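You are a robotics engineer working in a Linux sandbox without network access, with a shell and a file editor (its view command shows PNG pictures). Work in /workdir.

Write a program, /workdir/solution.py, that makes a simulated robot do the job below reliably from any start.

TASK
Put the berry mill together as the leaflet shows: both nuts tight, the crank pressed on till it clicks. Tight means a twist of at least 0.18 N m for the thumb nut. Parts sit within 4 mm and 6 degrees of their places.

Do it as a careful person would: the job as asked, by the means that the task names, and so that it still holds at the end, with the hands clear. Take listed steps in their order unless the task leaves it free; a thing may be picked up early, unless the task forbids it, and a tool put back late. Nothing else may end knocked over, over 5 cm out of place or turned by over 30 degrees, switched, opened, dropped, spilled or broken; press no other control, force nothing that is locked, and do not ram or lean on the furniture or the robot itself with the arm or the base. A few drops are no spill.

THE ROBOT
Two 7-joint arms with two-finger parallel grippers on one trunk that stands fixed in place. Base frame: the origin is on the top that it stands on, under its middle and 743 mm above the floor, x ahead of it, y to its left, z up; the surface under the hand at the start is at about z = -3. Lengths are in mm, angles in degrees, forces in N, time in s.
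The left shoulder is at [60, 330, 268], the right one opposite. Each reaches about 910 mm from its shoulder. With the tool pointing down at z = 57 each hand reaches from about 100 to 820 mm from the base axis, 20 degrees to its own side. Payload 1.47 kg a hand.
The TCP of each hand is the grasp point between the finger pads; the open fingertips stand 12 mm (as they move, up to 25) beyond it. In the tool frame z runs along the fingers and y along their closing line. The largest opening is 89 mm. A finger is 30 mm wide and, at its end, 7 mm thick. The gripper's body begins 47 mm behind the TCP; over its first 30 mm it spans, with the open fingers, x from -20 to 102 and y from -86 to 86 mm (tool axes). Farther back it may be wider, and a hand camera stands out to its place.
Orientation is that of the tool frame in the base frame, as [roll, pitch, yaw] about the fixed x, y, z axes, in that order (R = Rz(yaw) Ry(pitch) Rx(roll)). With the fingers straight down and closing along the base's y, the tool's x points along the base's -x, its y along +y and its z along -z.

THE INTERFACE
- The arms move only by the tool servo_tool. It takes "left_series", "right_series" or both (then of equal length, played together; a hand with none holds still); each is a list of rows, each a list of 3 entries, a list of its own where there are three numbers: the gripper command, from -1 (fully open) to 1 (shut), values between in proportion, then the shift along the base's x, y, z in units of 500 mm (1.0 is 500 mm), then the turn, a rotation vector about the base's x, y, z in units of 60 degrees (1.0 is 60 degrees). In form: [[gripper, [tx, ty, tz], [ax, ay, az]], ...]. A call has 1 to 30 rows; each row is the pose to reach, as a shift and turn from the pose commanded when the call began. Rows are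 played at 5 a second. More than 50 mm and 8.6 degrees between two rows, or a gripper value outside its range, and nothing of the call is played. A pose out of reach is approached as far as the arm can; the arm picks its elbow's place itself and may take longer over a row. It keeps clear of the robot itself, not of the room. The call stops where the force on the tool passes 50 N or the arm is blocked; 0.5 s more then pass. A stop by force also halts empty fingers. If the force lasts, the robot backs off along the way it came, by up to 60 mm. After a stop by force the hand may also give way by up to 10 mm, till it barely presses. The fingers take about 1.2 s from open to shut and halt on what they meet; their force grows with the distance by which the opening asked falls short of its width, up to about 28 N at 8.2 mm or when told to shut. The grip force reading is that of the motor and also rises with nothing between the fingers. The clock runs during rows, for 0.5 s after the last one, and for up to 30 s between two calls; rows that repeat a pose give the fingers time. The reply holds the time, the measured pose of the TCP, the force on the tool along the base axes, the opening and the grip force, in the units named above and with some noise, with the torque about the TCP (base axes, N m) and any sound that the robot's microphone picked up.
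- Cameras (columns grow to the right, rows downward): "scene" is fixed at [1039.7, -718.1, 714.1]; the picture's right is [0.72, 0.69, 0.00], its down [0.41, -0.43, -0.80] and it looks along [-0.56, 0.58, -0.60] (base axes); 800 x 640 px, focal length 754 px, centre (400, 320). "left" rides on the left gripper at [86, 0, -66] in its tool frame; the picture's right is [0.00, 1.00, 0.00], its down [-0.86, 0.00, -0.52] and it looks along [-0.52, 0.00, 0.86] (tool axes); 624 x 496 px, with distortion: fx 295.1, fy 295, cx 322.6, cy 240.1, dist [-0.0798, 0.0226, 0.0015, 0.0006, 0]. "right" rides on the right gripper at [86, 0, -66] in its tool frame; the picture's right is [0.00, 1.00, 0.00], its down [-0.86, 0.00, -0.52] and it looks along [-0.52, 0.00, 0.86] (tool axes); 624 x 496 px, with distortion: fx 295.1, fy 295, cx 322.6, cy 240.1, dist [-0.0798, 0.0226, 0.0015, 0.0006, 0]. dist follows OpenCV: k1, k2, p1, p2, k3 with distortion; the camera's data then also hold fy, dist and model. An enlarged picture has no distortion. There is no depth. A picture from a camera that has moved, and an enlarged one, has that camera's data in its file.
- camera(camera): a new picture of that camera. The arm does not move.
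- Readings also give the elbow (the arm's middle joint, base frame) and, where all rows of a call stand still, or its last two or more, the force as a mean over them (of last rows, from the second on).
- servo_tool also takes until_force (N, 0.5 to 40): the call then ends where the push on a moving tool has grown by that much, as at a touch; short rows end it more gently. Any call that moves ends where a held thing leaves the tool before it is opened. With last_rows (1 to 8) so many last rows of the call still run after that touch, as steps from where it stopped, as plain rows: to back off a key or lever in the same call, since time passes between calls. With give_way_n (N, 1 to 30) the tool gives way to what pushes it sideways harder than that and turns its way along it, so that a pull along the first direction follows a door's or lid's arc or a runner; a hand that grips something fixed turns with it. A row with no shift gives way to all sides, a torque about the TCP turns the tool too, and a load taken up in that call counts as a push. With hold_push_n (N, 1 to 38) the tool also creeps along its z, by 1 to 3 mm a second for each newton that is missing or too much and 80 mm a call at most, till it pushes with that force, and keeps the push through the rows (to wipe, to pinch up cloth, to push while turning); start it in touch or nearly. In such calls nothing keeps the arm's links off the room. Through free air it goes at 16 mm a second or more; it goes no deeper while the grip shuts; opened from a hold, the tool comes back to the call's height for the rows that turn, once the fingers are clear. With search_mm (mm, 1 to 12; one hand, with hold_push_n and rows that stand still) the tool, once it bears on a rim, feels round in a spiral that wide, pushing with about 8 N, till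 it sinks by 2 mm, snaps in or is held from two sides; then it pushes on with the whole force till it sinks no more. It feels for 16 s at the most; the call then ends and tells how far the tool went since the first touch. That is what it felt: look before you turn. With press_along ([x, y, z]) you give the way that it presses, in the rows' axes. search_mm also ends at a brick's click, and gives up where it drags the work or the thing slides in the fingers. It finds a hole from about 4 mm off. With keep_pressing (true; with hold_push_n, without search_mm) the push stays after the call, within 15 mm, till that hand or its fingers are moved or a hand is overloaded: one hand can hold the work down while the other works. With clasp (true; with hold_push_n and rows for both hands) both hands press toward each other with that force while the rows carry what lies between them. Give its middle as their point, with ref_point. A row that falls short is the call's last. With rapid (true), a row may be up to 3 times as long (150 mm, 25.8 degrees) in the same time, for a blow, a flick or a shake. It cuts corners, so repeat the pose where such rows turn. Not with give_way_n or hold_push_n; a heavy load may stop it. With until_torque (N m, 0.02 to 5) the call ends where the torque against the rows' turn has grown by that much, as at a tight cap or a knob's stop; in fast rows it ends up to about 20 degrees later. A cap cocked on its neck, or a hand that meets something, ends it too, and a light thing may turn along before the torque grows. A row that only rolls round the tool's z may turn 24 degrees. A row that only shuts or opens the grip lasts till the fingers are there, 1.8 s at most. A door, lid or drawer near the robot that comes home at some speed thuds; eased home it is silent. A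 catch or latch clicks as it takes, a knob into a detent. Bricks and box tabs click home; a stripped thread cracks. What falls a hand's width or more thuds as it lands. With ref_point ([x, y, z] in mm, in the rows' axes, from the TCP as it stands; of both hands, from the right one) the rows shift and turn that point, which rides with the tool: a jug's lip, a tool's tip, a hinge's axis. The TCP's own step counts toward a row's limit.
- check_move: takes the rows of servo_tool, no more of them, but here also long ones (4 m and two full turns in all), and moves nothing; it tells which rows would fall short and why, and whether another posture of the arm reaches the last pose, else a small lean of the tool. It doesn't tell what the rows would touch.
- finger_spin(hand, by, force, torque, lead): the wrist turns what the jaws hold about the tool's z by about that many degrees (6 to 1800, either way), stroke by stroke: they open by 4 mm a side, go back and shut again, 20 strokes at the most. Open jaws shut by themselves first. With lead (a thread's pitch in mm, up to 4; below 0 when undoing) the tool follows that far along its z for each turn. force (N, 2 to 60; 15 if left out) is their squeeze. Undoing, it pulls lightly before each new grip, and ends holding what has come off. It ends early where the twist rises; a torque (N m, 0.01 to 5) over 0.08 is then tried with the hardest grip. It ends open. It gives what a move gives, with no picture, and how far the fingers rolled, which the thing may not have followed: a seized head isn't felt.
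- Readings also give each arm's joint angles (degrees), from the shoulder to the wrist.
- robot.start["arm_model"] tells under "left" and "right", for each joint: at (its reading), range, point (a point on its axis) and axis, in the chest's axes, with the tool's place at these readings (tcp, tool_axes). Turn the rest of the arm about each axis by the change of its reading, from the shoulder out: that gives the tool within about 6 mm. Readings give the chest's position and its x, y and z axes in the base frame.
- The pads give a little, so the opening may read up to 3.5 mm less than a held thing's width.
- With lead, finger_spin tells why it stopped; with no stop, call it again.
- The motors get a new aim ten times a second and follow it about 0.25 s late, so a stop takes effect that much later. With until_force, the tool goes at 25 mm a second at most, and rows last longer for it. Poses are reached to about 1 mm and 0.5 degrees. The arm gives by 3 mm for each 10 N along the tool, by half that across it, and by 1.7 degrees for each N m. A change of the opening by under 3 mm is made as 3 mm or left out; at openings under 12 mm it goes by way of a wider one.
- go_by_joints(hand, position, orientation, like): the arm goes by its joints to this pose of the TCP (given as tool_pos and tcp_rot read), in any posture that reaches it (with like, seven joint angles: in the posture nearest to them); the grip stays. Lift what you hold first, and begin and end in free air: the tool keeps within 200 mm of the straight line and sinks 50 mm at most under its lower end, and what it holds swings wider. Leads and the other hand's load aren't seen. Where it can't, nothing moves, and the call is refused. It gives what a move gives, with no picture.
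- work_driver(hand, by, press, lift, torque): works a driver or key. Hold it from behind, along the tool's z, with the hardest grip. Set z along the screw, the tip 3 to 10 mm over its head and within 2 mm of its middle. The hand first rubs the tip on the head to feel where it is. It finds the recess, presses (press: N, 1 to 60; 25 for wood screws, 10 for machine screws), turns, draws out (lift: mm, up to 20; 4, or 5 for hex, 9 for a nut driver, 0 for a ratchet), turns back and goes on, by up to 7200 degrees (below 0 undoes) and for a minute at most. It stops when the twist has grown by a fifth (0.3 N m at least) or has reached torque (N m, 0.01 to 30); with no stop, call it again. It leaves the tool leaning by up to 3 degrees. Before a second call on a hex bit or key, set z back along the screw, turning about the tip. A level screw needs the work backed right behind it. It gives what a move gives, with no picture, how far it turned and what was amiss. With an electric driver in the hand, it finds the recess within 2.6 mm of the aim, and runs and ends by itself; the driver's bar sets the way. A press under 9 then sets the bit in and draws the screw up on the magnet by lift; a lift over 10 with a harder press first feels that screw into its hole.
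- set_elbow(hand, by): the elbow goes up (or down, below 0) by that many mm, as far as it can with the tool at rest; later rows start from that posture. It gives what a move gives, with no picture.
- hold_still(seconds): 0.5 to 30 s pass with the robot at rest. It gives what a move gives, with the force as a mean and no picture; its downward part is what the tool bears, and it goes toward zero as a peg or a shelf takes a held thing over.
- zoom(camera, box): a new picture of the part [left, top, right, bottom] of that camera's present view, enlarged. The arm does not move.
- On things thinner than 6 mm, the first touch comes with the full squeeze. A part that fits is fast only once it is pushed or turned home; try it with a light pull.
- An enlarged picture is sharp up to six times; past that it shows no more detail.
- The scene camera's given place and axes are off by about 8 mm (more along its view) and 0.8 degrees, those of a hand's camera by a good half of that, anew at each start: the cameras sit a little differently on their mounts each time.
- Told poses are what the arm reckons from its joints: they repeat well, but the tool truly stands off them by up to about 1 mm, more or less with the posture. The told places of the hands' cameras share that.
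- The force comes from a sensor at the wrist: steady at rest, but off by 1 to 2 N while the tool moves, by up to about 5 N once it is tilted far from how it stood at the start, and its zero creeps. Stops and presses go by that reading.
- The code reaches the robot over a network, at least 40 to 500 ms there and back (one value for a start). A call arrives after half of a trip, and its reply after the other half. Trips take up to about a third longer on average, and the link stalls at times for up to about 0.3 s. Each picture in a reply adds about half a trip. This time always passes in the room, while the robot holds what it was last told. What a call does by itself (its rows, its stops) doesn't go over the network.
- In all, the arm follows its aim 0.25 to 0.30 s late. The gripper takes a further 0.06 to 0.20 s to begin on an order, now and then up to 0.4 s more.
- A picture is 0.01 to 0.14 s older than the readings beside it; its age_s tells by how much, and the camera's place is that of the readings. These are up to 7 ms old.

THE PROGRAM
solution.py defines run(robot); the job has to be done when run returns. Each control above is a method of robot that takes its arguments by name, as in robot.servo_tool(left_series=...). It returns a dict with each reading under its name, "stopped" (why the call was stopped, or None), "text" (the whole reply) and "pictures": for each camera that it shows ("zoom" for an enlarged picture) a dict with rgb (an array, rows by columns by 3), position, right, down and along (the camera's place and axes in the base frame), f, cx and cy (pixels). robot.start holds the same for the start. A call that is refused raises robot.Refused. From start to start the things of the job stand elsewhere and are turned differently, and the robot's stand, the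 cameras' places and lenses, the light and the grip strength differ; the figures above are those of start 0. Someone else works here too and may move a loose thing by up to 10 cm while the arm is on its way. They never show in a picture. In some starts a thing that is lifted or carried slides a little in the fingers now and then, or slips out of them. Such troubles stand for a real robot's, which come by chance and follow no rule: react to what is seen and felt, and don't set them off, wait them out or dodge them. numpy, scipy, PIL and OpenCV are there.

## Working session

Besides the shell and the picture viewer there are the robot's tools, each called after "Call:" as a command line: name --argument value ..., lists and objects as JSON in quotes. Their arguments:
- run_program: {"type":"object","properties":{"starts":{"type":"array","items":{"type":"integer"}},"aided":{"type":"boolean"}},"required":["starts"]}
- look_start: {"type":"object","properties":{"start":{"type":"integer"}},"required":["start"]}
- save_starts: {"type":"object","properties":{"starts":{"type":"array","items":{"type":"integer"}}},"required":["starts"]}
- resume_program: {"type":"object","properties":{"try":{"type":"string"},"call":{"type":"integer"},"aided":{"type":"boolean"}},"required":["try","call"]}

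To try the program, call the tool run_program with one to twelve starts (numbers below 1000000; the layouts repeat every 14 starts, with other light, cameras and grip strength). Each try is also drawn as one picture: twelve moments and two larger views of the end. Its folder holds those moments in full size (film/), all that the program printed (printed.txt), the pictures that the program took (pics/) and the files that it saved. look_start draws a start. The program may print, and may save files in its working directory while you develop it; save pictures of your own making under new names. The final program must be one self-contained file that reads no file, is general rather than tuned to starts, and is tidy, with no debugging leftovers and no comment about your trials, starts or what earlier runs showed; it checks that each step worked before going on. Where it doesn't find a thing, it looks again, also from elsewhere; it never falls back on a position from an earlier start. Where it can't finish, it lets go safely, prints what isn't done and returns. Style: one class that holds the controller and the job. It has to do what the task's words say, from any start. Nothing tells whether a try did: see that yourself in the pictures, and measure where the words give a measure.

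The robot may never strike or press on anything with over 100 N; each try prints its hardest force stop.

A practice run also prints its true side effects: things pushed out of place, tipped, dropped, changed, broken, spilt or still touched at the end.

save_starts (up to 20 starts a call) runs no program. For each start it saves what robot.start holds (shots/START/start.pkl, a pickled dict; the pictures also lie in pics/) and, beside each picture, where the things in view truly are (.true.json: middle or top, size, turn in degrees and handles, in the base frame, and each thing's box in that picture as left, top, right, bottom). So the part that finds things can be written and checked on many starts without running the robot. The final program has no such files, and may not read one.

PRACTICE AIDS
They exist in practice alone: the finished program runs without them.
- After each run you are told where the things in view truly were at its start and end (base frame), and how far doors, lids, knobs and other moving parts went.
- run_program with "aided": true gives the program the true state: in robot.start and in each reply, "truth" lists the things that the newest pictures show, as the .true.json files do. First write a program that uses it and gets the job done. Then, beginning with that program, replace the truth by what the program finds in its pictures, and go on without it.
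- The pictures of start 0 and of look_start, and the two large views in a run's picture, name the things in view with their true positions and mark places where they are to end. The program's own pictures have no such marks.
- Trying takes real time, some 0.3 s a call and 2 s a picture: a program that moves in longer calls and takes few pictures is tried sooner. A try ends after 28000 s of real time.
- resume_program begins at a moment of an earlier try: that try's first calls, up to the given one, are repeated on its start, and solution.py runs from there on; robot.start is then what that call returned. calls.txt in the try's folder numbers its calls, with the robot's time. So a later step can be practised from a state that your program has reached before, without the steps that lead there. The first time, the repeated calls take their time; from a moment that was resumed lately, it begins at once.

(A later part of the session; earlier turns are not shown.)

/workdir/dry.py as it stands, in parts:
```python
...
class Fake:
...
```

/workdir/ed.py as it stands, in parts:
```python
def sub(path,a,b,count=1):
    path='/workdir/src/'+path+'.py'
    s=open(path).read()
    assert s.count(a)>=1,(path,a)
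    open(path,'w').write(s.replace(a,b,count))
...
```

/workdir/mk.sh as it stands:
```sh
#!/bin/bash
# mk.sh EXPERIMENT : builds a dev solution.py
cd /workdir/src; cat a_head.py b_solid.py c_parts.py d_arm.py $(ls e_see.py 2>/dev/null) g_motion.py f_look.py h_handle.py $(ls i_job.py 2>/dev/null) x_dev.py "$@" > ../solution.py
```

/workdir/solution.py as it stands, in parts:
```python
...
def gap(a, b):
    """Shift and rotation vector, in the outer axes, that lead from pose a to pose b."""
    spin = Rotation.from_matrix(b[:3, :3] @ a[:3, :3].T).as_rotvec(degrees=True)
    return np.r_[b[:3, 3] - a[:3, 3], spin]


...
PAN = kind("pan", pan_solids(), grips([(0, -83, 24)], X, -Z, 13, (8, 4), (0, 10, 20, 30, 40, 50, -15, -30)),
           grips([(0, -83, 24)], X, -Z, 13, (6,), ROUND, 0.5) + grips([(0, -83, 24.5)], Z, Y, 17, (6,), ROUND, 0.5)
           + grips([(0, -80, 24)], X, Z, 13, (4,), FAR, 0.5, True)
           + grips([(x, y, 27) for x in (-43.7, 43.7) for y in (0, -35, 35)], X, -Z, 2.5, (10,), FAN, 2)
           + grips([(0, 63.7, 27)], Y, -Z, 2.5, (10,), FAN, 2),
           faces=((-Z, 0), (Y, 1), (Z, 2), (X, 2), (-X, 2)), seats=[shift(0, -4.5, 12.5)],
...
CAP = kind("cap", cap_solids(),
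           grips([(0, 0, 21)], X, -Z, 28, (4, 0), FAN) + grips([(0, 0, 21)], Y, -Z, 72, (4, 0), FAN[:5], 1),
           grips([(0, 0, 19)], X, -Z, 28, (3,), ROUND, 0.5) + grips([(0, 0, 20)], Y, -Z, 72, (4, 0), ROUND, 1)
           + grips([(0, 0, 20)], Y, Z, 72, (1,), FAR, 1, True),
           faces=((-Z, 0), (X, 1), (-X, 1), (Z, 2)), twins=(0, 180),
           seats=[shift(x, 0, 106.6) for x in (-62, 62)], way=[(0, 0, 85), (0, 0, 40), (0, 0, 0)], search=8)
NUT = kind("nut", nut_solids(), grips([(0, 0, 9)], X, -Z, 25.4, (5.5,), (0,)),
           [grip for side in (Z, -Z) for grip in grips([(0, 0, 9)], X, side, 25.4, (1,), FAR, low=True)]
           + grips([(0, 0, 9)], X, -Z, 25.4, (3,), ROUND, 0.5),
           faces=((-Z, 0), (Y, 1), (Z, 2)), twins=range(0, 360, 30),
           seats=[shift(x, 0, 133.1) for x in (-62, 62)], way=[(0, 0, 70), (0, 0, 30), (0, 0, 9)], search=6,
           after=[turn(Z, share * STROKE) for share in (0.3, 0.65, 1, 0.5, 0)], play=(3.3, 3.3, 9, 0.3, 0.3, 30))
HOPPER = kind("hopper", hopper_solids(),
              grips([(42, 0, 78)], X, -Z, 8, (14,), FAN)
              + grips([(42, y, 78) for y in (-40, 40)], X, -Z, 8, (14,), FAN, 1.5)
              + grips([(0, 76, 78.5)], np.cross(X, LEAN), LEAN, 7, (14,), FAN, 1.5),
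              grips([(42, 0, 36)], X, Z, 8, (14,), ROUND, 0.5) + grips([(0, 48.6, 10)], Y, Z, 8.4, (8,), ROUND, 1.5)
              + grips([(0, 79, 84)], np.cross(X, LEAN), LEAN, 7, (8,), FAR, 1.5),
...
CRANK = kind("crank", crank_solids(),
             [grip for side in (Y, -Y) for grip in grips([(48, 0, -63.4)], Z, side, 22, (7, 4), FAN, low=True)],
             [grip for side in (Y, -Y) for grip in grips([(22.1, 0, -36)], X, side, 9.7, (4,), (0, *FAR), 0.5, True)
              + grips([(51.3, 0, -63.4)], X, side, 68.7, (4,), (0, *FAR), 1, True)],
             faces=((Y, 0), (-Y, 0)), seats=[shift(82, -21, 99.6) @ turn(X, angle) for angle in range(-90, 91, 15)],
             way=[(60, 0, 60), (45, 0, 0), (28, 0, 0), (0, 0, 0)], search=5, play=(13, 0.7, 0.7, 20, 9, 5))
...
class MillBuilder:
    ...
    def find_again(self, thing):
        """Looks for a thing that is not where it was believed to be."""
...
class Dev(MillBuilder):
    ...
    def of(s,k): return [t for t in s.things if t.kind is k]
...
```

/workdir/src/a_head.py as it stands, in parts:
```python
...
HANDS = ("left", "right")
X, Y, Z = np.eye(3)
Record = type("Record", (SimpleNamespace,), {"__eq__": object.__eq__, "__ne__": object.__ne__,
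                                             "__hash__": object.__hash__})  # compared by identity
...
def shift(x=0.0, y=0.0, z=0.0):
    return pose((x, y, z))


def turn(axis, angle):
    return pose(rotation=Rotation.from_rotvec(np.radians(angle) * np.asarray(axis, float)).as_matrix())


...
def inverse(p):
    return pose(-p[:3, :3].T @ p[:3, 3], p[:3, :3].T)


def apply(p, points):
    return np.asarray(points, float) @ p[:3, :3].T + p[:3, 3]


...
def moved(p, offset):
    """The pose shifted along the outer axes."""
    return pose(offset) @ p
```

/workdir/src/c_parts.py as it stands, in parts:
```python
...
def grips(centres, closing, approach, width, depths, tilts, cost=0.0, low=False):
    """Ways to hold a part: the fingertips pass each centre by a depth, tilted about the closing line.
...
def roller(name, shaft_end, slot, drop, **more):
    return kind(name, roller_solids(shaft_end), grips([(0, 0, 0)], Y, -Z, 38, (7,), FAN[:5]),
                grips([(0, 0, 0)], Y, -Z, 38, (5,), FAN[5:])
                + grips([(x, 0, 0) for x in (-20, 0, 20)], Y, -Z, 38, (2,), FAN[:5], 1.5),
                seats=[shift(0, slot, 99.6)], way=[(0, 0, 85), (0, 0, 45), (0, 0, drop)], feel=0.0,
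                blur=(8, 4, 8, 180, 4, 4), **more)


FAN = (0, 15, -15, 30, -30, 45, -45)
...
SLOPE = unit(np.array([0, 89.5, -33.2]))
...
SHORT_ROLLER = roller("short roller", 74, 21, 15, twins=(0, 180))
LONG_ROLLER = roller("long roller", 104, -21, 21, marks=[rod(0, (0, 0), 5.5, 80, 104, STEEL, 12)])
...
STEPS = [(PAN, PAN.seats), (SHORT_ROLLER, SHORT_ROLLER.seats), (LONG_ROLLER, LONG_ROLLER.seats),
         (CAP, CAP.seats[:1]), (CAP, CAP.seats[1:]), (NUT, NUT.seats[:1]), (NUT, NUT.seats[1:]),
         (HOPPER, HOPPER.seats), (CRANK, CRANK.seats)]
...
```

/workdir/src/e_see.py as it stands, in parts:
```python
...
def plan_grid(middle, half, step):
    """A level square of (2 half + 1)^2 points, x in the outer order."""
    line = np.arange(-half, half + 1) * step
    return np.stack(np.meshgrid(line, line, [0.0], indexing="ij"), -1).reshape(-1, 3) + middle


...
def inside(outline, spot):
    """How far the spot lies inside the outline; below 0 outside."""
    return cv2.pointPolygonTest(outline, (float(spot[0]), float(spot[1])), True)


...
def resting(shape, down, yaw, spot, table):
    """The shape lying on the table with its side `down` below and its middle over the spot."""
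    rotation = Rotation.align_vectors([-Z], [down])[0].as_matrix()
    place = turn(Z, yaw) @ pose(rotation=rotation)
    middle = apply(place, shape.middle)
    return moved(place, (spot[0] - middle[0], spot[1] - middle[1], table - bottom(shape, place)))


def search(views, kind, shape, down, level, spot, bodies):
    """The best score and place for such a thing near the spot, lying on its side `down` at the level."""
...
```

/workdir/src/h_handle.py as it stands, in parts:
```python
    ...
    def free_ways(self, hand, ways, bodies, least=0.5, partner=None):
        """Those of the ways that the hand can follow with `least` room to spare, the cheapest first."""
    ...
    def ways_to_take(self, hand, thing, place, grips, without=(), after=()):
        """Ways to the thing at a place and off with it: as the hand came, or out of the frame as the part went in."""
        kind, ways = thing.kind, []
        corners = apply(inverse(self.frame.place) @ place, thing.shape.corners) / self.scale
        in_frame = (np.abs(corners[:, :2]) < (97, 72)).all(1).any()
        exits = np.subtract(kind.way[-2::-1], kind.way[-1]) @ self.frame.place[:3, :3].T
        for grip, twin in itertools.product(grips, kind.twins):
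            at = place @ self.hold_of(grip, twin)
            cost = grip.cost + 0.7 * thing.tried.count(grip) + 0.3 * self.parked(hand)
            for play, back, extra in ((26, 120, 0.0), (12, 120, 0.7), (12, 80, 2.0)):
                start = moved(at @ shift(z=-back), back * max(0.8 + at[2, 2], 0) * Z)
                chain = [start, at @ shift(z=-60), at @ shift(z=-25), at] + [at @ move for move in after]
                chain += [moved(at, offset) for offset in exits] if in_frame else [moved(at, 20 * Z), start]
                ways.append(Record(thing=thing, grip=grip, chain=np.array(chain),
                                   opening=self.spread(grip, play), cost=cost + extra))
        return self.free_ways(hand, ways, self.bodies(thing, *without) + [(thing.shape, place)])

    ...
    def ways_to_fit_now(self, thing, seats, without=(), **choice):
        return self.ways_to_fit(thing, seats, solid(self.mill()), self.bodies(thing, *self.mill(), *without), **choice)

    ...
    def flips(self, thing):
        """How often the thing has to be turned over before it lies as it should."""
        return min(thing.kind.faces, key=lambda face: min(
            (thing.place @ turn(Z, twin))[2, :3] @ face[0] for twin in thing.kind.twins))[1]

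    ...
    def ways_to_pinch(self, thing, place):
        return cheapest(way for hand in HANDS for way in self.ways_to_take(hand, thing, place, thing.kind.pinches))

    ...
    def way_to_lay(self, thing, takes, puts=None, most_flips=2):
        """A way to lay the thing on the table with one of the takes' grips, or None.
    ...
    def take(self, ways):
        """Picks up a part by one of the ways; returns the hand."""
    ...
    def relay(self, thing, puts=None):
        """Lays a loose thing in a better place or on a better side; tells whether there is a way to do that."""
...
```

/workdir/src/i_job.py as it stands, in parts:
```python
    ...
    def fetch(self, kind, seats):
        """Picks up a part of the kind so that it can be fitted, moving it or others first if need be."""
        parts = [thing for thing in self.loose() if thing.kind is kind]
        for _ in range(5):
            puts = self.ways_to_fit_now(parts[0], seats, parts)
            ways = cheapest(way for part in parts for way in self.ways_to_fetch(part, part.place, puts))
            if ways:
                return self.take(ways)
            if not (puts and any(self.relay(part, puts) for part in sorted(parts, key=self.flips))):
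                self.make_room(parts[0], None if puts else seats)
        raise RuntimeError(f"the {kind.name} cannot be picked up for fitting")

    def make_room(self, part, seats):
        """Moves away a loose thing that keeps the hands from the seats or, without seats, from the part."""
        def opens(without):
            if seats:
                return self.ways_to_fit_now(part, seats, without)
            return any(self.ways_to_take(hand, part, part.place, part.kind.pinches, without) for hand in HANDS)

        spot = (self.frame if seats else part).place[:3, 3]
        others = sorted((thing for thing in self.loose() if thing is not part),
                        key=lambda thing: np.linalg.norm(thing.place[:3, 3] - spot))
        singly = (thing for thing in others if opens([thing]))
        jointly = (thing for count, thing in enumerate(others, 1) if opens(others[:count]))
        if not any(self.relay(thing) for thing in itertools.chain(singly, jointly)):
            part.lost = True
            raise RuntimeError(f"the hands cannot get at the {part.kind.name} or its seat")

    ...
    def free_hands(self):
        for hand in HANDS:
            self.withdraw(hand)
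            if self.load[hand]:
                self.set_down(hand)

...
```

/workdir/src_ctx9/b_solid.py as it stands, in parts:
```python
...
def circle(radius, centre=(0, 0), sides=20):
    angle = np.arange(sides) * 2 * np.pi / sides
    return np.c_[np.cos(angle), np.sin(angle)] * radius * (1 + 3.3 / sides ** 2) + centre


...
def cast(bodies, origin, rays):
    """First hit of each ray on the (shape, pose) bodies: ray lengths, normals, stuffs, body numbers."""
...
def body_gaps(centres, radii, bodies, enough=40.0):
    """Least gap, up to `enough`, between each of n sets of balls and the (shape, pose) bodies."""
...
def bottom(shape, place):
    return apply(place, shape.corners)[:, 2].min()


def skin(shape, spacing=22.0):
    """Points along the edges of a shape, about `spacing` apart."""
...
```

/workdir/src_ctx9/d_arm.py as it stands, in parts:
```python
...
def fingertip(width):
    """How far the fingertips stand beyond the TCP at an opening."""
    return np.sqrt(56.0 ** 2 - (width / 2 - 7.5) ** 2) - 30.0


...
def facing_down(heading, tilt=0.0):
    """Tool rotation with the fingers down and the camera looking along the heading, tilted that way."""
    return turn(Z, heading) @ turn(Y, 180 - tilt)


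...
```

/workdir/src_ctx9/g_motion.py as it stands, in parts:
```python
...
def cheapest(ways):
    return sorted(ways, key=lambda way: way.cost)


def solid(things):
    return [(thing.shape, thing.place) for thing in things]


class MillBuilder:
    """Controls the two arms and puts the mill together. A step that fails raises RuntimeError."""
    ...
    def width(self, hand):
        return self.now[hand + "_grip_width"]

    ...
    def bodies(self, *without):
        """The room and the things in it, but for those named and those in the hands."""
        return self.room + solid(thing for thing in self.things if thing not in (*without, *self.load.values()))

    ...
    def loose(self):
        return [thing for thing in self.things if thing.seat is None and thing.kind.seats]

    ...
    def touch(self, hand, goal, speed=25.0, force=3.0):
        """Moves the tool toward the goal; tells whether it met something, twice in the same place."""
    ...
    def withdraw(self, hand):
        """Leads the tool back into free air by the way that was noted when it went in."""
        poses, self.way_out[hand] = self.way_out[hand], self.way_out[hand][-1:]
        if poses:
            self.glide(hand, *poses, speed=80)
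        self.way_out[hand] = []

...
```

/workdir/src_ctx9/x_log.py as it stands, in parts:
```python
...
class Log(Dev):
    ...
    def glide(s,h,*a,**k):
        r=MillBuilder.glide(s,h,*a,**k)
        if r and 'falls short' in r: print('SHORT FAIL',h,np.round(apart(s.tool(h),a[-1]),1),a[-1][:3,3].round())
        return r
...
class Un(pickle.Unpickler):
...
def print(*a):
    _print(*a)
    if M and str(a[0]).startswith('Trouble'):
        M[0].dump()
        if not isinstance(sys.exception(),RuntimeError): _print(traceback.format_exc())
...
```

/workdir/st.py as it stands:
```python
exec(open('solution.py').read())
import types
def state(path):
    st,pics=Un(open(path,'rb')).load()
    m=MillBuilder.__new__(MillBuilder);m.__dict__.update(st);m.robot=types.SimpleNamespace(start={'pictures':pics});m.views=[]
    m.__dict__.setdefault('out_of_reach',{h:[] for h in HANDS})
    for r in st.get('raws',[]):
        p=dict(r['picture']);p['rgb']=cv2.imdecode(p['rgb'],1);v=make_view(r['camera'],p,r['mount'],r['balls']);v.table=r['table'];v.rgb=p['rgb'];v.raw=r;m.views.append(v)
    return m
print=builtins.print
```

View /workdir/v/a.png

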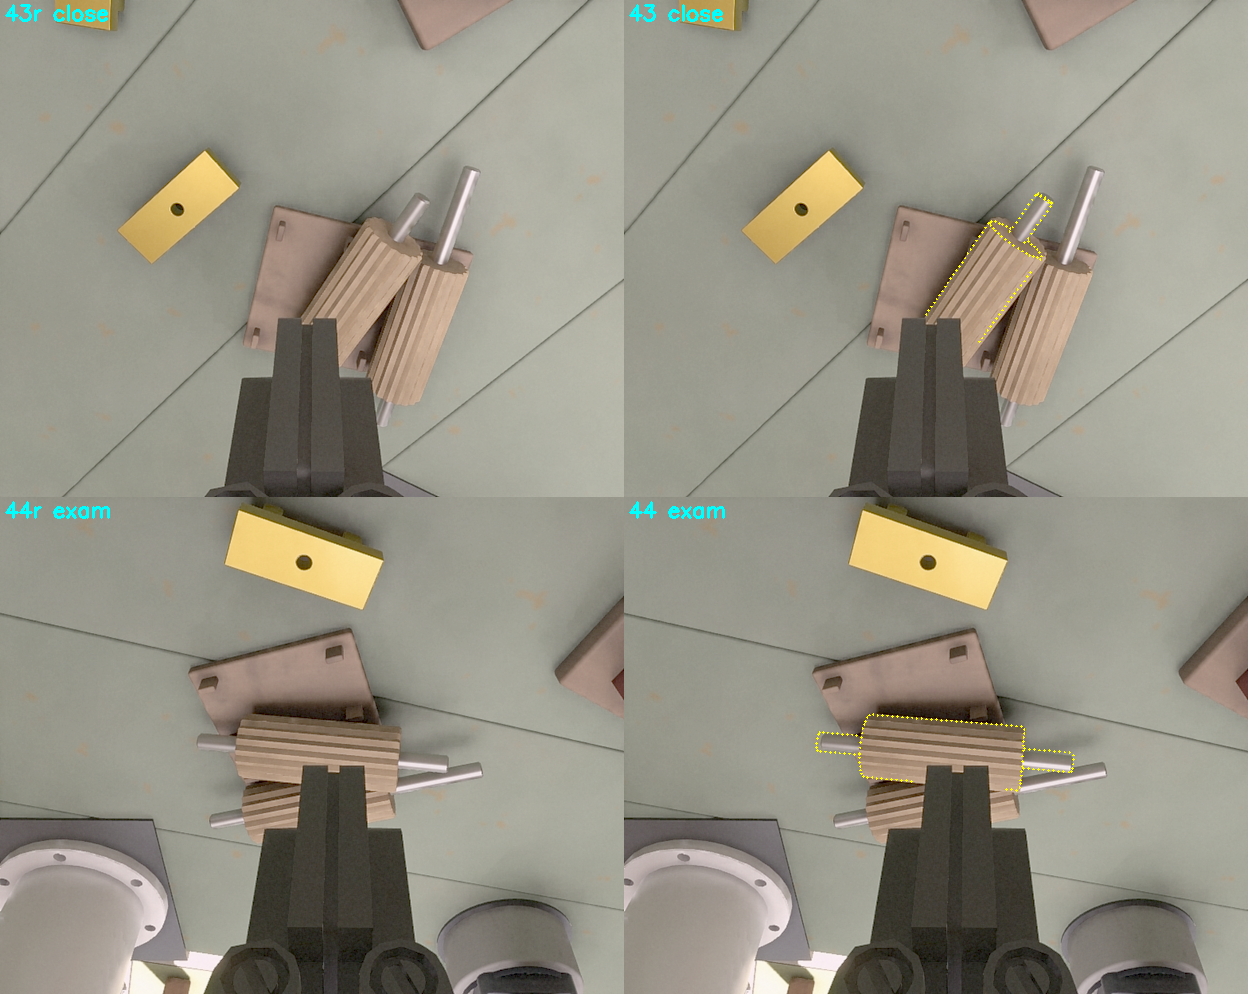

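```bash
cd /workdir && python - <<'EOF'
from ed import *
sub('c_parts','''                + grips([(x, 0, 0) for x in (-20, 0, 20)], Y, -Z, 38, (2,), FAN[:5], 1.5),
''','''                + grips([(x, 0, 0) for x in (-20, 0, 20)], Y, -Z, 38, (2,), FAN[:5], 1.5)
                + grips([(x, 0, 0) for x in (-36, 36)], Y, -Z, 38, (4,), FAN[:5], 2.5)
                + grips([(x, 0, 0) for x in (-66, 66)], Y, -Z, 11, (7,), FAN[:3], 3),
''')
sub('i_job','''        singly = (thing for thing in others if opens([thing]))
        jointly = (thing for count, thing in enumerate(others, 1) if opens(others[:count]))
        if not any(self.relay(thing) for thing in itertools.chain(singly, jointly)):
''','''        singly, jointly = [thing for thing in others if opens([thing])], others if opens(others) else []
        for thing in jointly[::-1]:
            rest = [each for each in jointly if each is not thing]
            jointly = rest if opens(rest) else jointly
        if not any(self.relay(thing) for thing in singly or jointly):
''')
EOF
./mk.sh x_log.py; cat > t74.py <<'EOF'
exec(open('st.py').read())
m=state('runs/042_start2809/st/215.pkl')
for t in m.things: t.lost=False
for k in (SHORT_ROLLER,LONG_ROLLER):
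    t=[t for t in m.things if t.kind is k][0];t0=time.time()
    W=m.ways_to_pinch(t,t.place);print(k.name,len(W),[(w.hand[0],w.grip.tips.round().tolist(),round(w.opening),round(float(w.cost),1)) for w in W[:6]])
    puts=m.ways_to_fit_now(t,k.seats,[t]);w=m.way_to_lay(t,W,puts,0);print(w and (w.path.goal[:3,3].round(),w.take.grip.tips.round()),time.time()-t0)
EOF
export OMP_NUM_THREADS=1 OPENBLAS_NUM_THREADS=1; python t74.py; cat res.sh src/x_chaos.py dry.py
```

```text
short roller 26 [('l', [-64.0, 0.0, -7.0], 22, 4.3), ('l', [64.0, 0.0, -7.0], 22, 4.3), ('r', [-64.0, 0.0, -7.0], 22, 5.2), ('r', [64.0, 0.0, -7.0], 22, 5.2), ('l', [-64.0, 0.0, -7.0], 22, 5.6), ('l', [64.0, 0.0, -7.0], 22, 5.6)]
(array([580., 135.,  14.]), array([-64.,   0.,  -7.])) 0.9699819087982178
long roller 9 [('r', [-68.0, 0.0, -7.0], 36, 4.9), ('l', [-68.0, 0.0, -7.0], 36, 5.6), ('r', [-68.0, 0.0, -7.0], 22, 5.9), ('l', [-68.0, 0.0, -7.0], 22, 6.6), ('r', [-68.0, 0.0, -7.0], 22, 7.0), ('l', [-68.0, 0.0, -7.0], 36, 7.5)]
(array([568., 187.,  14.]), array([-68.,   0.,  -7.])) 0.3999595642089844
#!/bin/bash
# res.sh RUN_startS CALL [FIRST_STEP] [LAST_STEP] : dev build that resumes from st/CALL.pkl
cd /workdir; ./mk.sh x_log.py $EXTRA; cat >> solution.py <<F

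def run(robot):
    st,pics=Un(open('/workdir/runs/$1/st/$2.pkl','rb')).load()
    m=Log(robot);now=m.now;raws=st.pop('raws',[]);m.__dict__.update(st);m.now=now;robot.start['pictures']=pics;m.t0=time.time();M.append(m);m.lastraw=dict(truth=None);m.tstep=now['time_s']
    try:
        if not m.keep_clear or ${3:-0}<0: m.persist(m.place_frame,attempts=5)
        for kind,seats in STEPS[max(${3:-0},0):${4:-99}]: m.persist(m.fit,kind,seats)
        if ${4:-99}>9: m.persist(m.press_crank,attempts=4);m.stand_clear();print('The mill is put together.')
    except Exception: print(traceback.format_exc());builtins.print('CRASH')
    m.stamp('end')
F

class Log(Log):
    def tighten(s,nut): pass
    def press_crank(s): pass
    def check_hold(s,h):
        t=s.load[h]
        if not hasattr(t,'dropped'):
            t.dropped=1;rng=np.random.default_rng(int(abs(s.aim[h][0,3])*10));a=s.aim[h]
            most=6 if 'roller' in t.kind.name else 20 if t.kind in(PAN,HOPPER) else 35
            goal=a@nudge(np.r_[0,0,0,rng.uniform(-most,most,2),rng.uniform(-25,25)]);goal=moved(goal,np.r_[rng.uniform(-15,15,2),-rng.uniform(0,25)])
            if s.free_ways(h,[Record(chain=goal[None],opening=s.width(h)+8,cost=0.)],s.bodies()): s.glide(h,goal,until_force=8)
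            print('CHAOS',t.kind.name);s.load[h]=None;s.set_grip(h,min(s.width(h)+10,89));s.glide(h,a);s.miss(t,'was dropped')
        return super().check_hold(h)
import sys,pickle,time
exec(open('solution.py').read())
from show import things
ROOMS=pickle.load(open('rooms.pkl','rb'))
class Refused(Exception): pass
class Fake:
    Refused=Refused
    def __init__(s,st):
        s.start=st;s.q={h:np.array(st[h+'_joint angles']) for h in HANDS};s.w={h:89. for h in HANDS};s.n=0;s.t=0
        st.update(s.state())
    def state(s,stop=None,text=''):
        d=dict(stopped=stop,text=text);s.n+=1
        for h in HANDS:
            T=forward(h,s.q[h])[0]
            d.update({h+'_tool_pos':T[:3,3].tolist(),h+'_tcp_rot':Rotation.from_matrix(T[:3,:3]).as_euler('xyz',degrees=True).tolist(),h+'_joint angles':s.q[h].tolist(),h+'_grip_width':s.w[h],h+'_force':[0,0,0]})
        return d
    def go_by_joints(s,hand,position,orientation,like): s.t+=1+np.abs(s.q[hand]-like).max()/40;s.q[hand]=np.array(like);return s.state()
    def servo_tool(s,**k):
        h='left' if 'left_series' in k else 'right';rows=k[h+'_series'];assert 1<=len(rows)<=30;T0=s.m.aim[h];last=np.zeros(6)
        for g,t,a in rows:
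            st=np.r_[np.array(t)*500,np.array(a)*60];assert np.linalg.norm((st-last)[:3])<=50 and apart(nudge(st),nudge(last))[1]<=8.6,(st,last);last=st
            T=pose(T0[:3,3]+st[:3],nudge(st)[:3,:3]@T0[:3,:3]);q,ok=solve_joints(h,T[None],s.q[h][None]);s.q[h]=q[0]
        if not ok[0]: print('  SHORT',h,apart(forward(h,q)[0],T),q.round())
        s.t+=len(rows)*.2+.5
        s.w[h]=(1-g)/2*89
        if g==1 and s.m.gw: s.w[h]=s.m.gw
        return s.state('touch' if k.get('until_force')==3 and s.m.tch else None,'heard: snap' if 'hold_push_n' in k and 'search_mm' not in k else '')
    def finger_spin(s,hand,by,**k):
        s.k=getattr(s,'k',0)+1;s.w[hand]=37.
        for a in (.3,.3,.4):
            q,ok=solve_joints(hand,(forward(hand,s.q[hand])[0]@turn(Z,by*a))[None],s.q[hand][None]);s.q[hand]=q[0]
            if not ok[0]: print('  SHORT spin')
        return s.state('torque asked for' if s.k%2==0 else None)
class Dry(Dev):
    gw=0;tch=False
    def call(s,c,**k): return MillBuilder.call(s,c,**k)
    def survey(s):
        s.truth(things(s.no));R=ROOMS[s.no%14 or 14];s.things=[t for t in s.things if t.kind is not LEAFLET]
        s.outline,s.wall=R['outline'],R['wall'];s.room=fixtures(s.table)+[(build(LEAFLET.solids,R['ls']),R['leaf']),(build([box((-3000,3000),(R['wallbox'],900),(-5,2000),WHITE)]),s.wall)]
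        for h in HANDS: s.choose_rest(h)
        s.floor=s.table+105
    def sight(s,*a): pass
    def check_neighbours(s,*a): pass
    def check_hold(s,*a): pass
    def find_again(s,t): t.lost=False
    def check_seat(s,t,h=None):
        t.seat=t.seats[len(t.seats)//2];t.place=s.frame.place@s.sized(t.seat);t.lost=False;return True
    def reach_for(s,w):
        s.gw=w.grip.width*s.scale;MillBuilder.reach_for(s,w);s.say(f'{w.thing.kind.name[:4]}:{w.hand[0]}{w.cost:.1f}')
    def lay(s,w): s.say(f'LAY{w.path.places[-1][:2,3].round().astype(int)}');MillBuilder.lay(s,w)
    def choose_site(s):
        r=MillBuilder.choose_site(s);s.say(f'SITE {s.frame.place[:2,3].round()},{bearing(s.frame.place[:3,0]):.0f}->'+(f'{r[:2,3].round()},{bearing(r[:3,0]):.0f}' if r is not None else 'none'));return r
    def start_thread(s,h): MillBuilder.start_thread(s,h);return True
    def press_crank(s): s.gw=0;s.tch=True;MillBuilder.press_crank(s)
    def say(s,x): builtins.print(x,f'({time.time()-s.t0:.0f})',end=' ',flush=True)
if __name__=='__main__':
  for no in map(int,sys.argv[1:]):
    r=Fake(pickle.load(open(f'shots/{no}/start.pkl','rb')));m=Dry(r);r.m=m;m.no=no;m.t0=time.time();m.say(f'== {no}')
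    m.build_mill();print('   calls',r.n,'robot time',int(r.t),'cpu',int(time.time()-m.t0))
```

```bash
cd /workdir && ./res.sh 042_start2809 190 1 3; sed -n 189,191p runs/042_start2809/calls.txt
```

```text
189 342.0 s servo_tool
190 344.4 s servo_tool
191 345.5 s servo_tool
```

Call:
resume_program --try "042_start2809" --call 190 --aided true

```text
start 2809: the program ran to its end; ended at 455 s after 80 calls; force stops 0; side effects: none; picture: runs/043_start2809/film.png
truly, at the start (base frame, mm): mill frame middle [157.0, -66.0, 65.0], turned -108.0 degrees; juice pan middle [372.0, -201.0, 15.0], turned 122.0 degrees; long-shafted roller middle [189.0, 137.0, 24.0], turned -164.0 degrees; short-shafted roller middle [251.0, 169.0, 24.0], turned -164.0 degrees; bearing cap middle [337.0, 155.0, 11.0], turned -19.0 degrees; bearing cap middle [429.0, 63.0, 11.0], turned -158.0 degrees; wooden hopper middle [189.0, -540.0, 41.0], turned 178.0 degrees; thumb nut middle [489.0, -35.0, 6.0], turned 18.0 degrees; thumb nut middle [270.0, -113.0, 6.0], turned 98.0 degrees; crank middle [256.0, -379.0, 9.0], turned -74.0 degrees; leaflet middle [620.0, -234.0, 131.0], turned -107.0 degrees; roller cradle middle [216.0, 159.0, 8.0], turned -74.0 degrees
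truly, at the end (base frame, mm): mill frame middle [279.0, -99.0, 65.0], turned -119.0 degrees; juice pan middle [264.0, -90.0, 29.0], turned -119.0 degrees; long-shafted roller middle [255.0, -102.0, 93.0], turned -29.0 degrees; short-shafted roller middle [296.0, -110.0, 93.0], turned -29.0 degrees; bearing cap middle [337.0, 155.0, 11.0], turned -19.0 degrees; bearing cap middle [429.0, 63.0, 11.0], turned -158.0 degrees; wooden hopper middle [189.0, -540.0, 41.0], turned 178.0 degrees; thumb nut middle [489.0, -35.0, 6.0], turned 18.0 degrees; thumb nut middle [444.0, -135.0, 6.0], turned 79.0 degrees; crank middle [256.0, -379.0, 9.0], turned -74.0 degrees; roller cradle middle [218.0, 160.0, 8.0], turned -74.0 degrees; leaflet middle [620.0, -234.0, 131.0], turned -107.0 degrees
```

```bash
cd /workdir && grep -v "^ \." runs/043_start2809/dev.txt | sed -E 's/sup \[[^]]*\] //' | cut -c1-140 | head -24
```

```text
== fit short roller | call 190 t 344.4 real 0 sim 318 cpu 0 MB 97
close #42 short roller [(0.13, 0)] err [202.5 413.8 -15.9] yaw 12.0 tilt 81
examine #43 short roller 0.14 err [202.7 413.7 -15.9] yaw 12.4 tilt 81 up [ 0. -0.  1.] bottom -0.0
close #44 short roller [(0.54, 0)] err [ 0.2  2.8 -8.6] yaw -8.1 tilt 81
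examine #45 short roller 0.79 err [ 2.5 -1.3  0.4] yaw -5.9 tilt 81 up [-0.12 -0.14  0.98] bottom 11.2
begin left cost 3.6 open 36 z [ 0.14  0.14 -0.98]
neigh #46 [0.96, 0.94, 0.98, 0.98]
sight #47 short roller ok moved 2.4 0.8 agr [0.93 1.  ] err [ 0.7 -2.8  0.3] yaw -5.1 tilt 81
sight #48 short roller ok moved 1.2 0.3 agr [0.91 1.  ] err [ 1.1 -3.9  0.2] yaw -4.8 tilt 81
sight #49 short roller ok moved 2.1 0.2 agr [0.76 0.99] err [ 1.2 -5.9 -0.1] yaw -4.9 tilt 81
check_hold #50 short roller ok moved 1.1 1.4 agr [0.54 0.33] err [ 0.5 -3.4  0. ] yaw -5.1 tilt 81
LAY short roller [490. 225.  14.] [0. 0. 1.]
begin left cost 3.6 open 15 z [-0.26  0.   -0.97]
sight #51 short roller ok moved 2.0 0.5 agr [0.91 1.  ] err [ 1.4  0.1 -1.7] yaw 0.4 tilt 90
begin left cost 0.3 open 62 z [-0. -0. -1.]
neigh #52 [0.94, 0.95, 0.99]
sight #53 short roller ok moved 1.1 0.6 agr [0.96 1.  ] err [ 1.1 -0.9 -1.6] yaw -0.2 tilt 90
sight #54 short roller ok moved 0.4 0.1 agr [0.92 1.  ] err [ 1.5 -0.7 -1.5] yaw -0.1 tilt 90
sight #55 short roller ok moved 0.8 0.3 agr [0.74 1.  ] err [ 0.9 -0.2 -1.4] yaw -0.4 tilt 90
check_hold #56 short roller ok moved 0.9 1.0 agr [0.8 1. ] err [ 1.6  0.5 -1.3] yaw 0.5 tilt 90
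begin left cost 0.1 open 41 z [ 0.01  0.02 -1.  ]
sight #57 frame ok moved 0.2 0.3 agr [0.97 0.56] err [ 0.6 -1.  -1.3] yaw -0.4 tilt 0
check_hold #58 short roller ok moved 3.1 2.8 agr [0.92 1.  ] err [ 0.8 -0.3 -3.7] yaw 1.0 tilt 91
sight #59 frame ok moved 0.2 0.1 agr [0.97 0.57] err [ 0.7 -1.2 -1.4] yaw -0.3 tilt 0
```

```bash
cd /workdir && python - <<'EOF'
import glob,re
n=0
for f in sorted(glob.glob('runs/03[179]_start*/dev.txt')+glob.glob('runs/042_start*/dev.txt')):
    L=open(f).read().split('\n');out=[];n+=1
    for i,l in enumerate(L):
        if l.startswith('Trouble') and ('slipped' in l or 'slid' in l):
            j=i
            while j>0 and "'until_f': 9" not in L[j]: j-=1
            k=i-1
            while not L[k].startswith(' .'): k-=1
            p=lambda s:[float(x) for x in re.search(r' [lr] \[([^]]*)\]',s).group(1).split(',')]
            a,b=p(L[j]),p(L[k])
            out.append(f"{l.split()[2][:4]}+{sum(x.startswith(' .') for x in L[j+1:i])}{L[k].split()[2][0]}({((a[0]-b[0])**2+(a[1]-b[1])**2)**.5:.0f},{b[2]-a[2]+20:.0f})")
    if out: print(f[5:-8],*out)
print(n)
EOF
```

```text
031_start142 long+0s(0,20)
031_start146 pan+1s(0,70)
037_start156 cap+0s(0,20) cap+4g(413,115)
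037_start186 nut+2g(71,152)
037_start191 long+1s(1,81) long+2g(223,145) cap+1s(0,77)
039_start201 cran+1s(1,93)
039_start204 pan+0s(0,20) cap+0s(0,20) cran+3g(400,111) cran+1s(1,73)
039_start209 pan+1s(17,97) long+1s(1,80)
042_start2809 shor+1s(31,116) cap+4s(94,45) cap+0s(0,20) cap+4s(1,42) cap+0s(0,20)
042_start2810 hopp+2g(247,185) cran+1s(0,108) cran+1s(0,77)
042_start2811 pan+2g(36,136) long+0s(0,20)
042_start2813 shor+0s(0,20)
31
```

```bash
cd /workdir && ./mk.sh x_log.py && cat > drop.py <<'EOF'
import sys,glob,re
ARG=sys.argv[1:];sys.argv=sys.argv[:1]
exec(open('dry.py').read())
print=builtins.print
CASES=[]
for d in sorted(glob.glob('runs/03[79]_start*')+glob.glob('runs/042_start*')):
    k=0
    for l in open(d+'/dev.txt'):
        if l.startswith('== fit'): CASES.append((d,int(re.search(r'call (\d+)',l).group(1)),k));k+=1
class D2(Dry):
    def say(s,x): s.said.append(x)
def load(seed):
    rng=np.random.default_rng(seed);d,c,k=CASES[rng.integers(len(CASES))]
    st,pics=Un(open(f'{d}/st/{c}.pkl','rb')).load()
    r=Fake(dict(st['now'],pictures=pics));m=D2.__new__(D2);m.__dict__.update(st);m.robot=r;r.m=m;m.views=[];m.mishaps=(RuntimeError,);m.said=[];m.t0=time.time()
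    r.w={h:m.width(h) for h in HANDS}
    kind,seats=STEPS[k];t=[t for t in m.loose() if t.kind is kind][0]
    p0=apply(t.place,t.shape.middle);B=m.bodies(t)[1:];pts=skin(t.shape,6.)
    while 1:
        spot=p0+np.r_[rng.normal(0,25,2),0] if rng.random()<.4 else p0+rng.random()*(m.frame.place[:3,3]-p0)+np.r_[rng.normal(0,50,2),0]
        if inside(m.outline,spot)>10: break
    down=kind.faces[rng.integers(len(kind.faces)) if rng.random()<.5 else 0][0]
    P=resting(t.shape,down,rng.uniform(0,360),spot,m.table)
    def g(P): 
        a=body_gaps(apply(P,pts)[None],np.zeros(len(pts)),B)[0]
        if a>0:
            q=np.vstack([apply(p,skin(s,10.)) for s,p in solid(x for x in m.things if x is not t)]);a=min(a,body_gaps(q[None],np.zeros(len(q)),[(t.shape,P)])[0])
        return a
    how='free'
    if g(P)<=0:
        h=500-cast(B,np.r_[spot[:2],500],-Z[None])[0][0]-m.table
        if 0<h<130 and g(moved(P,(h+.3)*Z))>0: P=moved(P,h*Z);how=f'on{h:.0f}'
        else:
            how='touch';P=next(Q for rad in np.arange(3,300,3) for a in rng.permutation(12) for Q in [moved(P,apply(turn(Z,30*a),(rad,0,0)))] if g(Q)>0)
    t.place=P
    near=sorted((body_gaps(apply(P,pts)[None],np.zeros(len(pts)),[b])[0],n) for n,b in [(f'room{i}',b) for i,b in enumerate(m.room)][1:]+[(x.kind.name,(x.shape,x.place)) for x in m.things if x is not t])
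    return m,t,kind,seats,f"{seed} {d[5:]} {kind.name} {how} at{P[:2,3].round()} dn{np.round(down,1)} near {[(n,round(a)) for a,n in near if a<30]}"
if __name__=='__main__' and ARG:
  for seed in eval(ARG[0]):
    m,t,kind,seats,desc=load(seed);res='ok'
    for a in range(3):
        try: m.free_hands();m.fetch(kind,seats);res='ok';break
        except RuntimeError as e: res='FAIL '+str(e)
    print(res,'|',desc,'|',len(m.said),int(time.time()-m.t0),flush=True)
EOF
export OMP_NUM_THREADS=1 OPENBLAS_NUM_THREADS=1; (timeout 570 python drop.py "range(0,400,2)" > o1.txt 2>&1 & timeout 570 python drop.py "range(1,400,2)" > o2.txt 2>&1; wait); cat o1.txt o2.txt | grep -c "^ok"; cat o1.txt o2.txt | grep -v "^ok\|SHORT" | sed 's/  */ /g; s/the hands cannot get at.*seat/GET/' | cut -c1-170
```

```text
383
FAIL GET | 72 042_start2813 long roller touch at[ 209. -123.] dn[-0. -0. -1.] near [('cradle', 0)] | 0 0
FAIL GET | 84 039_start206 long roller touch at[164. 214.] dn[-0. -0. -1.] near [('frame', 0), ('cradle', 7), ('pan', 29)] | 0 6
FAIL GET | 92 039_start201 hopper free at[833. 61.] dn[ 0. 0.9 -0.3] near [] | 0 2
FAIL GET | 148 037_start151 pan on112 at[ 569. -111.] dn[-0. -0. -1.] near [('frame', 0)] | 0 8
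FAIL GET | 174 037_start191 nut touch at[ 262. -215.] dn[-0. -0. -1.] near [('frame', 1)] | 0 15
FAIL GET | 204 042_start2807 long roller touch at[459. 213.] dn[-0. -0. -1.] near [('frame', 1)] | 0 0
FAIL GET | 222 039_start200 crank touch at[ 320. -256.] dn[0. 1. 0.] near [('frame', 1)] | 0 2
FAIL GET | 268 039_start206 nut touch at[70. 50.] dn[-0. -0. -1.] near [('frame', 1), ('pan', 13), ('room3', 24)] | 0 16
FAIL GET | 358 042_start2807 long roller free at[472. 249.] dn[-0. -0. -1.] near [('cradle', 5), ('frame', 11)] | 0 0
FAIL GET | 366 037_start140 nut on19 at[ 52. 283.] dn[-0. -0. -1.] near [('room2', 0)] | 0 11
FAIL GET | 33 042_start2811 nut free at[ 497. -163.] dn[0. 1. 0.] near [('frame', 13), ('pan', 26)] | 0 10
FAIL GET | 35 037_start151 long roller touch at[568. 27.] dn[-0. -0. -1.] near [('pan', 2), ('frame', 11), ('nut', 29)] | 0 3
FAIL GET | 71 042_start2813 long roller touch at[ 389. -104.] dn[-0. -0. -1.] near [('frame', 1)] | 0 0
FAIL GET | 83 042_start2807 long roller on8 at[505. 383.] dn[-0. -0. -1.] near [('cradle', 0)] | 0 0
FAIL GET | 165 039_start204 hopper touch at[ 558. -181.] dn[1. 0. 0.] near [('frame', 1), ('short roller', 27)] | 0 3
FAIL GET | 245 042_start2814 nut touch at[155. 236.] dn[0. 1. 0.] near [('room5', 0), ('room2', 29)] | 0 11
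FAIL GET | 261 039_start202 cap touch at[191. 241.] dn[-0. -0. -1.] near [('frame', 1)] | 0 12
```

```bash
cd /workdir && python - <<'EOF'
from ed import *
sub('h_handle','''        corners = apply(inverse(self.frame.place) @ place, thing.shape.corners) / self.scale
        in_frame = (np.abs(corners[:, :2]) < (97, 72)).all(1).any()
''','''        local = inverse(self.frame.place) @ place
        in_frame = ((np.abs(apply(local, thing.shape.corners)[:, :2] / self.scale) < (97, 72)).all(1).any()
                    and abs(local[2, 3] / self.scale - kind.seats[0][2, 3]) < 25)
''')
open('src/h_handle.py','a').write('''
    def draw_out(self, thing):
        """Draws a thing that the fingers cannot get round toward the open, with their tips on its top."""
        middle, points = apply(thing.place, thing.shape.middle), apply(thing.place, skin(thing.shape)) + 2 * Z
        pulls = np.c_[circle(60, sides=16), np.zeros(16)]
        room = np.array([body_gaps(points + share * pulls[:, None], np.zeros(len(points)), self.bodies(thing)[1:], 60.0)
                         for share in (0, 0.15, 0.4, 0.7, 1)])
        costs = np.linalg.norm(middle + pulls - (400, 0, 0), axis=1) / 40 - room[-1] / 10
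        good = [i for i in np.argsort(costs)
                if room[:, i].min() > min(room[0, i], 0) - 1 and inside(self.outline, middle + pulls[i]) > 40]
        eye, rays = middle + 2000 * Z, plan_grid((0, 0, -2000), 3, thing.shape.radius / 6)
        depth, normals, _, _ = cast(solid([thing]), eye, rays)
        tops = sorted((eye + depth[:, None] * rays)[normals[:, 2] > 0.9],
                      key=lambda top: np.linalg.norm((top - middle)[:2]) - 2 * top[2])
        options = [(moved(facing_down(heading, tilt) @ shift(12 * (tilt > 0), 0, -fingertip(0)), top + 4 * Z), i)
                   for top in tops[:2] for heading in range(0, 360, 30) for tilt in (0, 20, 40) for i in good[:4]]
        way = self.begin(cheapest(way for hand in HANDS for way in self.free_ways(hand, [
            Record(chain=np.array([moved(at, step) for step in (100 * Z, 20 * Z, 0 * Z, pulls[i], pulls[i] + 80 * Z)]),
                   opening=0.0, cost=costs[i], pull=pulls[i]) for at, i in options], self.bodies())))
        self.way_out[way.hand] = [way.chain[0]]
        self.glide(way.hand, way.chain[1])
        if self.touch(way.hand, moved(way.chain[2], -12 * Z), speed=12):
            self.glide(way.hand, moved(self.aim[way.hand], way.pull), speed=25, hold_push_n=5, press_along=[0, 0, -1])
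            self.way_out[way.hand] = [moved(self.aim[way.hand], 80 * Z)]
        self.withdraw(way.hand)
''')
sub('i_job','''        if not any(self.relay(thing) for thing in singly or jointly):
            part.lost = True
            raise RuntimeError(f"the hands cannot get at the {part.kind.name} or its seat")
''','''        if not any(self.relay(thing) for thing in singly or jointly):
            stuck = [*singly, *jointly, part][0] if seats else part
            stuck.lost = True
            if bottom(stuck.shape, stuck.place) < self.table + 30 and not (seats and stuck is part):
                self.draw_out(stuck)
            raise RuntimeError(f"the hands could not get at the {part.kind.name} or its seat")
''')
EOF
./mk.sh x_log.py; python - <<'EOF'
s=open('/workdir/drop.py').read()
s=s.replace("    def say(s,x): s.said.append(x)\n","""    def say(s,x): s.said.append(x)
    def begin(s,w,**k): s.w=MillBuilder.begin(s,w,**k);return s.w
    def draw_out(s,t):
        s.gw=0;s.tch=True
        try: MillBuilder.draw_out(s,t)
        finally: s.tch=False;t.lost=False
        t.place=moved(t.place,s.w.pull);s.say('DRAW')
""").replace("len(m.said),","len(m.said),m.said.count('DRAW'),").replace("range(3)","range(5)")
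open('/workdir/drop.py','w').write(s)
EOF
export OMP_NUM_THREADS=1 OPENBLAS_NUM_THREADS=1; (timeout 570 python drop.py "[84,92,148,174,222,268]" > o1.txt 2>&1 & timeout 570 python drop.py "[366,33,35,165,245,261]" > o2.txt 2>&1; wait); cat o1.txt o2.txt | sed 's/  */ /g; s/the hands could not get at.*seat/GET/' | cut -c1-170
```

```text
FAIL no hand finds a free way to the work | 84 039_start206 long roller touch at[164. 214.] dn[-0. -0. -1.] near [('frame', 0), ('cradle', 7), ('pan', 29)] | 0 0 12
FAIL GET | 92 039_start201 hopper free at[833. 61.] dn[ 0. 0.9 -0.3] near [] | 5 5 5
ok | 148 037_start151 pan on112 at[ 569. -111.] dn[-0. -0. -1.] near [('frame', 0)] | 1 0 0
ok | 174 037_start191 nut touch at[ 262. -215.] dn[-0. -0. -1.] near [('frame', 1)] | 2 1 6
ok | 222 039_start200 crank touch at[ 320. -256.] dn[0. 1. 0.] near [('frame', 1)] | 2 1 3
FAIL no hand finds a free way to the work | 268 039_start206 nut touch at[70. 50.] dn[-0. -0. -1.] near [('frame', 1), ('pan', 13), ('room3', 24)] | 0 0 31
FAIL no hand finds a free way to the work | 366 037_start140 nut on19 at[ 52. 283.] dn[-0. -0. -1.] near [('room2', 0)] | 0 0 20
ok | 33 042_start2811 nut free at[ 497. -163.] dn[0. 1. 0.] near [('frame', 13), ('pan', 26)] | 4 1 7
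ok | 35 037_start151 long roller touch at[568. 27.] dn[-0. -0. -1.] near [('pan', 2), ('frame', 11), ('nut', 29)] | 4 1 3
ok | 165 039_start204 hopper touch at[ 558. -181.] dn[1. 0. 0.] near [('frame', 1), ('short roller', 27)] | 6 1 11
ok | 245 042_start2814 nut touch at[155. 236.] dn[0. 1. 0.] near [('room5', 0), ('room2', 29)] | 6 1 15
FAIL no hand finds a free way to the work | 261 039_start202 cap touch at[191. 241.] dn[-0. -0. -1.] near [('frame', 1)] | 0 0 19
```

```bash
cd /workdir && cat > t75.py <<'EOF'
exec(open('drop.py').read())
m,t,kind,seats,desc=load(92)
puts=m.ways_to_fit_now(t,seats,[t]);print(len(puts),m.flips(t),m.frame.place[:2,3].round())
for spot in ((833,61),(750,-50),(400,-250)):
  for down in (SLOPE,X,Z):
    out=[]
    for yaw in range(0,360,45):
        t.place=resting(t.shape,down,yaw,spot,m.table);W=m.ways_to_pinch(t,t.place)
        f=m.flips(t)
        out.append(f"{len(W)}/{int(bool(m.way_to_lay(t,W,puts,f-1)))}{int(bool(m.way_to_lay(t,W,puts,f)))}")
    print(spot,down.round(1),*out)
EOF
export OMP_NUM_THREADS=1 OPENBLAS_NUM_THREADS=1; timeout 560 python t75.py
```

```text
153 1 [567.  47.]
(833, 61) [ 0.   0.9 -0.3] 0/00 71/11 18/11 81/11 0/00 0/00 0/00 0/00
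(833, 61) [1. 0. 0.] 15/01 34/01 0/00 0/00 2/11 0/00 4/11 33/01
(833, 61) [0. 0. 1.] 23/11 39/11 12/11 30/11 23/11 39/11 12/11 30/11
(750, -50) [ 0.   0.9 -0.3] 6/11 15/11 87/11 107/11 51/11 0/00 0/00 0/00
(750, -50) [1. 0. 0.] 45/01 55/01 24/01 1/11 1/11 4/11 4/11 18/01
(750, -50) [0. 0. 1.] 88/11 88/11 73/11 64/11 88/11 88/11 73/11 64/11
(400, -250) [ 0.   0.9 -0.3] 179/11 183/11 17/11 44/11 102/11 100/11 66/11 134/11
(400, -250) [1. 0. 0.] 24/01 32/11 53/11 53/11 40/11 75/11 91/11 94/11
(400, -250) [0. 0. 1.] 203/11 245/11 265/11 281/11 203/11 245/11 265/11 281/11
```

```bash
cd /workdir && grep "^== " runs/039_start200/dev.txt | head -3 | cut -c1-60; C=$(grep "^== fit" runs/039_start200/dev.txt | head -1 | sed -E 's/.*call ([0-9]+).*/\1/'); ./res.sh 039_start200 $C 0 0; python - <<'EOF'
s=open('/workdir/solution.py').read()
s=s.replace("        if 0>9:","""        for k in (NUT,CAP,CRANK,PAN,HOPPER,SHORT_ROLLER):
            t=m.of(k)[0]
            try:
                if k is SHORT_ROLLER: m.relay(t)
                p=t.place;m.draw_out(t);t.lost=True;m.find_again(t);print('DRAWN',k.name,gap(p,t.place).round())
            except RuntimeError as e: print('DRAWN',k.name,e)
        if 0>9:""")
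open('/workdir/solution.py','w').write(s)
EOF
echo $C
```

```text
== measure_mill  | call 22 t 33.1 real 33 sim 29 cpu 3 MB 22
== place_frame  | call 94 t 183.5 real 249 sim 152 cpu 49 MB
== fit pan | call 94 t 183.5 real 252 sim 152 cpu 51 MB 319
94
```

Call:
resume_program --try "039_start200" --call 94 --aided true

```text
start 200: the program ran to its end; ended at 385 s after 119 calls; force stops 0; side effects: none; picture: runs/044_start200/film.png
truly, at the start (base frame, mm): mill frame middle [390.0, -177.0, 69.0], turned 30.0 degrees; juice pan middle [418.0, -416.0, 16.0], turned -27.0 degrees; long-shafted roller middle [140.0, -88.0, 25.0], turned -114.0 degrees; short-shafted roller middle [155.0, -17.0, 25.0], turned -114.0 degrees; bearing cap middle [317.0, 168.0, 13.0], turned -113.0 degrees; bearing cap middle [271.0, -2.0, 13.0], turned 38.0 degrees; wooden hopper middle [565.0, -656.0, 43.0], turned -133.0 degrees; thumb nut middle [292.0, 54.0, 7.0], turned -59.0 degrees; thumb nut middle [218.0, 144.0, 7.0], turned -16.0 degrees; crank middle [511.0, -287.0, 10.0], turned -54.0 degrees; leaflet middle [648.0, -6.0, 129.0], turned -45.0 degrees
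truly, at the end (base frame, mm): mill frame middle [390.0, -177.0, 69.0], turned 30.0 degrees; juice pan middle [367.0, -440.0, 16.0], turned -28.0 degrees; long-shafted roller middle [140.0, -88.0, 25.0], turned -114.0 degrees; short-shafted roller middle [321.0, 305.0, 17.0], turned 180.0 degrees; bearing cap middle [360.0, 127.0, 13.0], turned -114.0 degrees; bearing cap middle [271.0, -2.0, 13.0], turned 38.0 degrees; wooden hopper middle [570.0, -653.0, 43.0], turned -146.0 degrees; thumb nut middle [292.0, 54.0, 7.0], turned -59.0 degrees; thumb nut middle [215.0, 141.0, 7.0], turned -22.0 degrees; crank middle [570.0, -287.0, 10.0], turned -54.0 degrees; leaflet middle [648.0, -6.0, 129.0], turned -45.0 degrees
```

```bash
cd /workdir && grep -h "DRAWN\|hold_pu\|Error" runs/044_start200/dev.txt | sed -E "s/ q \[[^]]*\]//; s/\{.*\}//" | cut -c1-190
```

```text
 . 104 servo   l [205.7, 70.1, 26.8] F [1.5, 1.4, 3.1] w 0.0  
DRAWN nut [-3. -2.  0. -0.  0.  7.]
 . 126 servo   r [361.9, 126.2, 50.6] F [0.6, -0.7, 4.5] w 0.0  
DRAWN cap [ 43. -42.   0.  -0.  -0.  -0.]
 . 139 servo   r [594.2, -286.2, 40.1] F [-0.9, -0.6, 4.8] w 0.0  
DRAWN crank [59. -0. -0. -0. -0.  0.]
 . 154 servo   r [335.9, -482.9, 57.8] F [1.5, -0.2, 3.9] w 0.0  
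DRAWN pan [-52. -23.  -1.  -0.   0.  -1.]
 . 167 servo   r [542.6, -547.5, 113.6] F [-0.1, -0.9, 4.2] w 0.0  
DRAWN hopper [  5.   3.   0.   0.  -0. -13.]
 . 204 servo   r [367.0, 281.0, 39.3] F [-0.4, -0.7, 0.1] w 0.0  
DRAWN short roller [   9.  -10.   -0.   -0.   -0. -180.]
```

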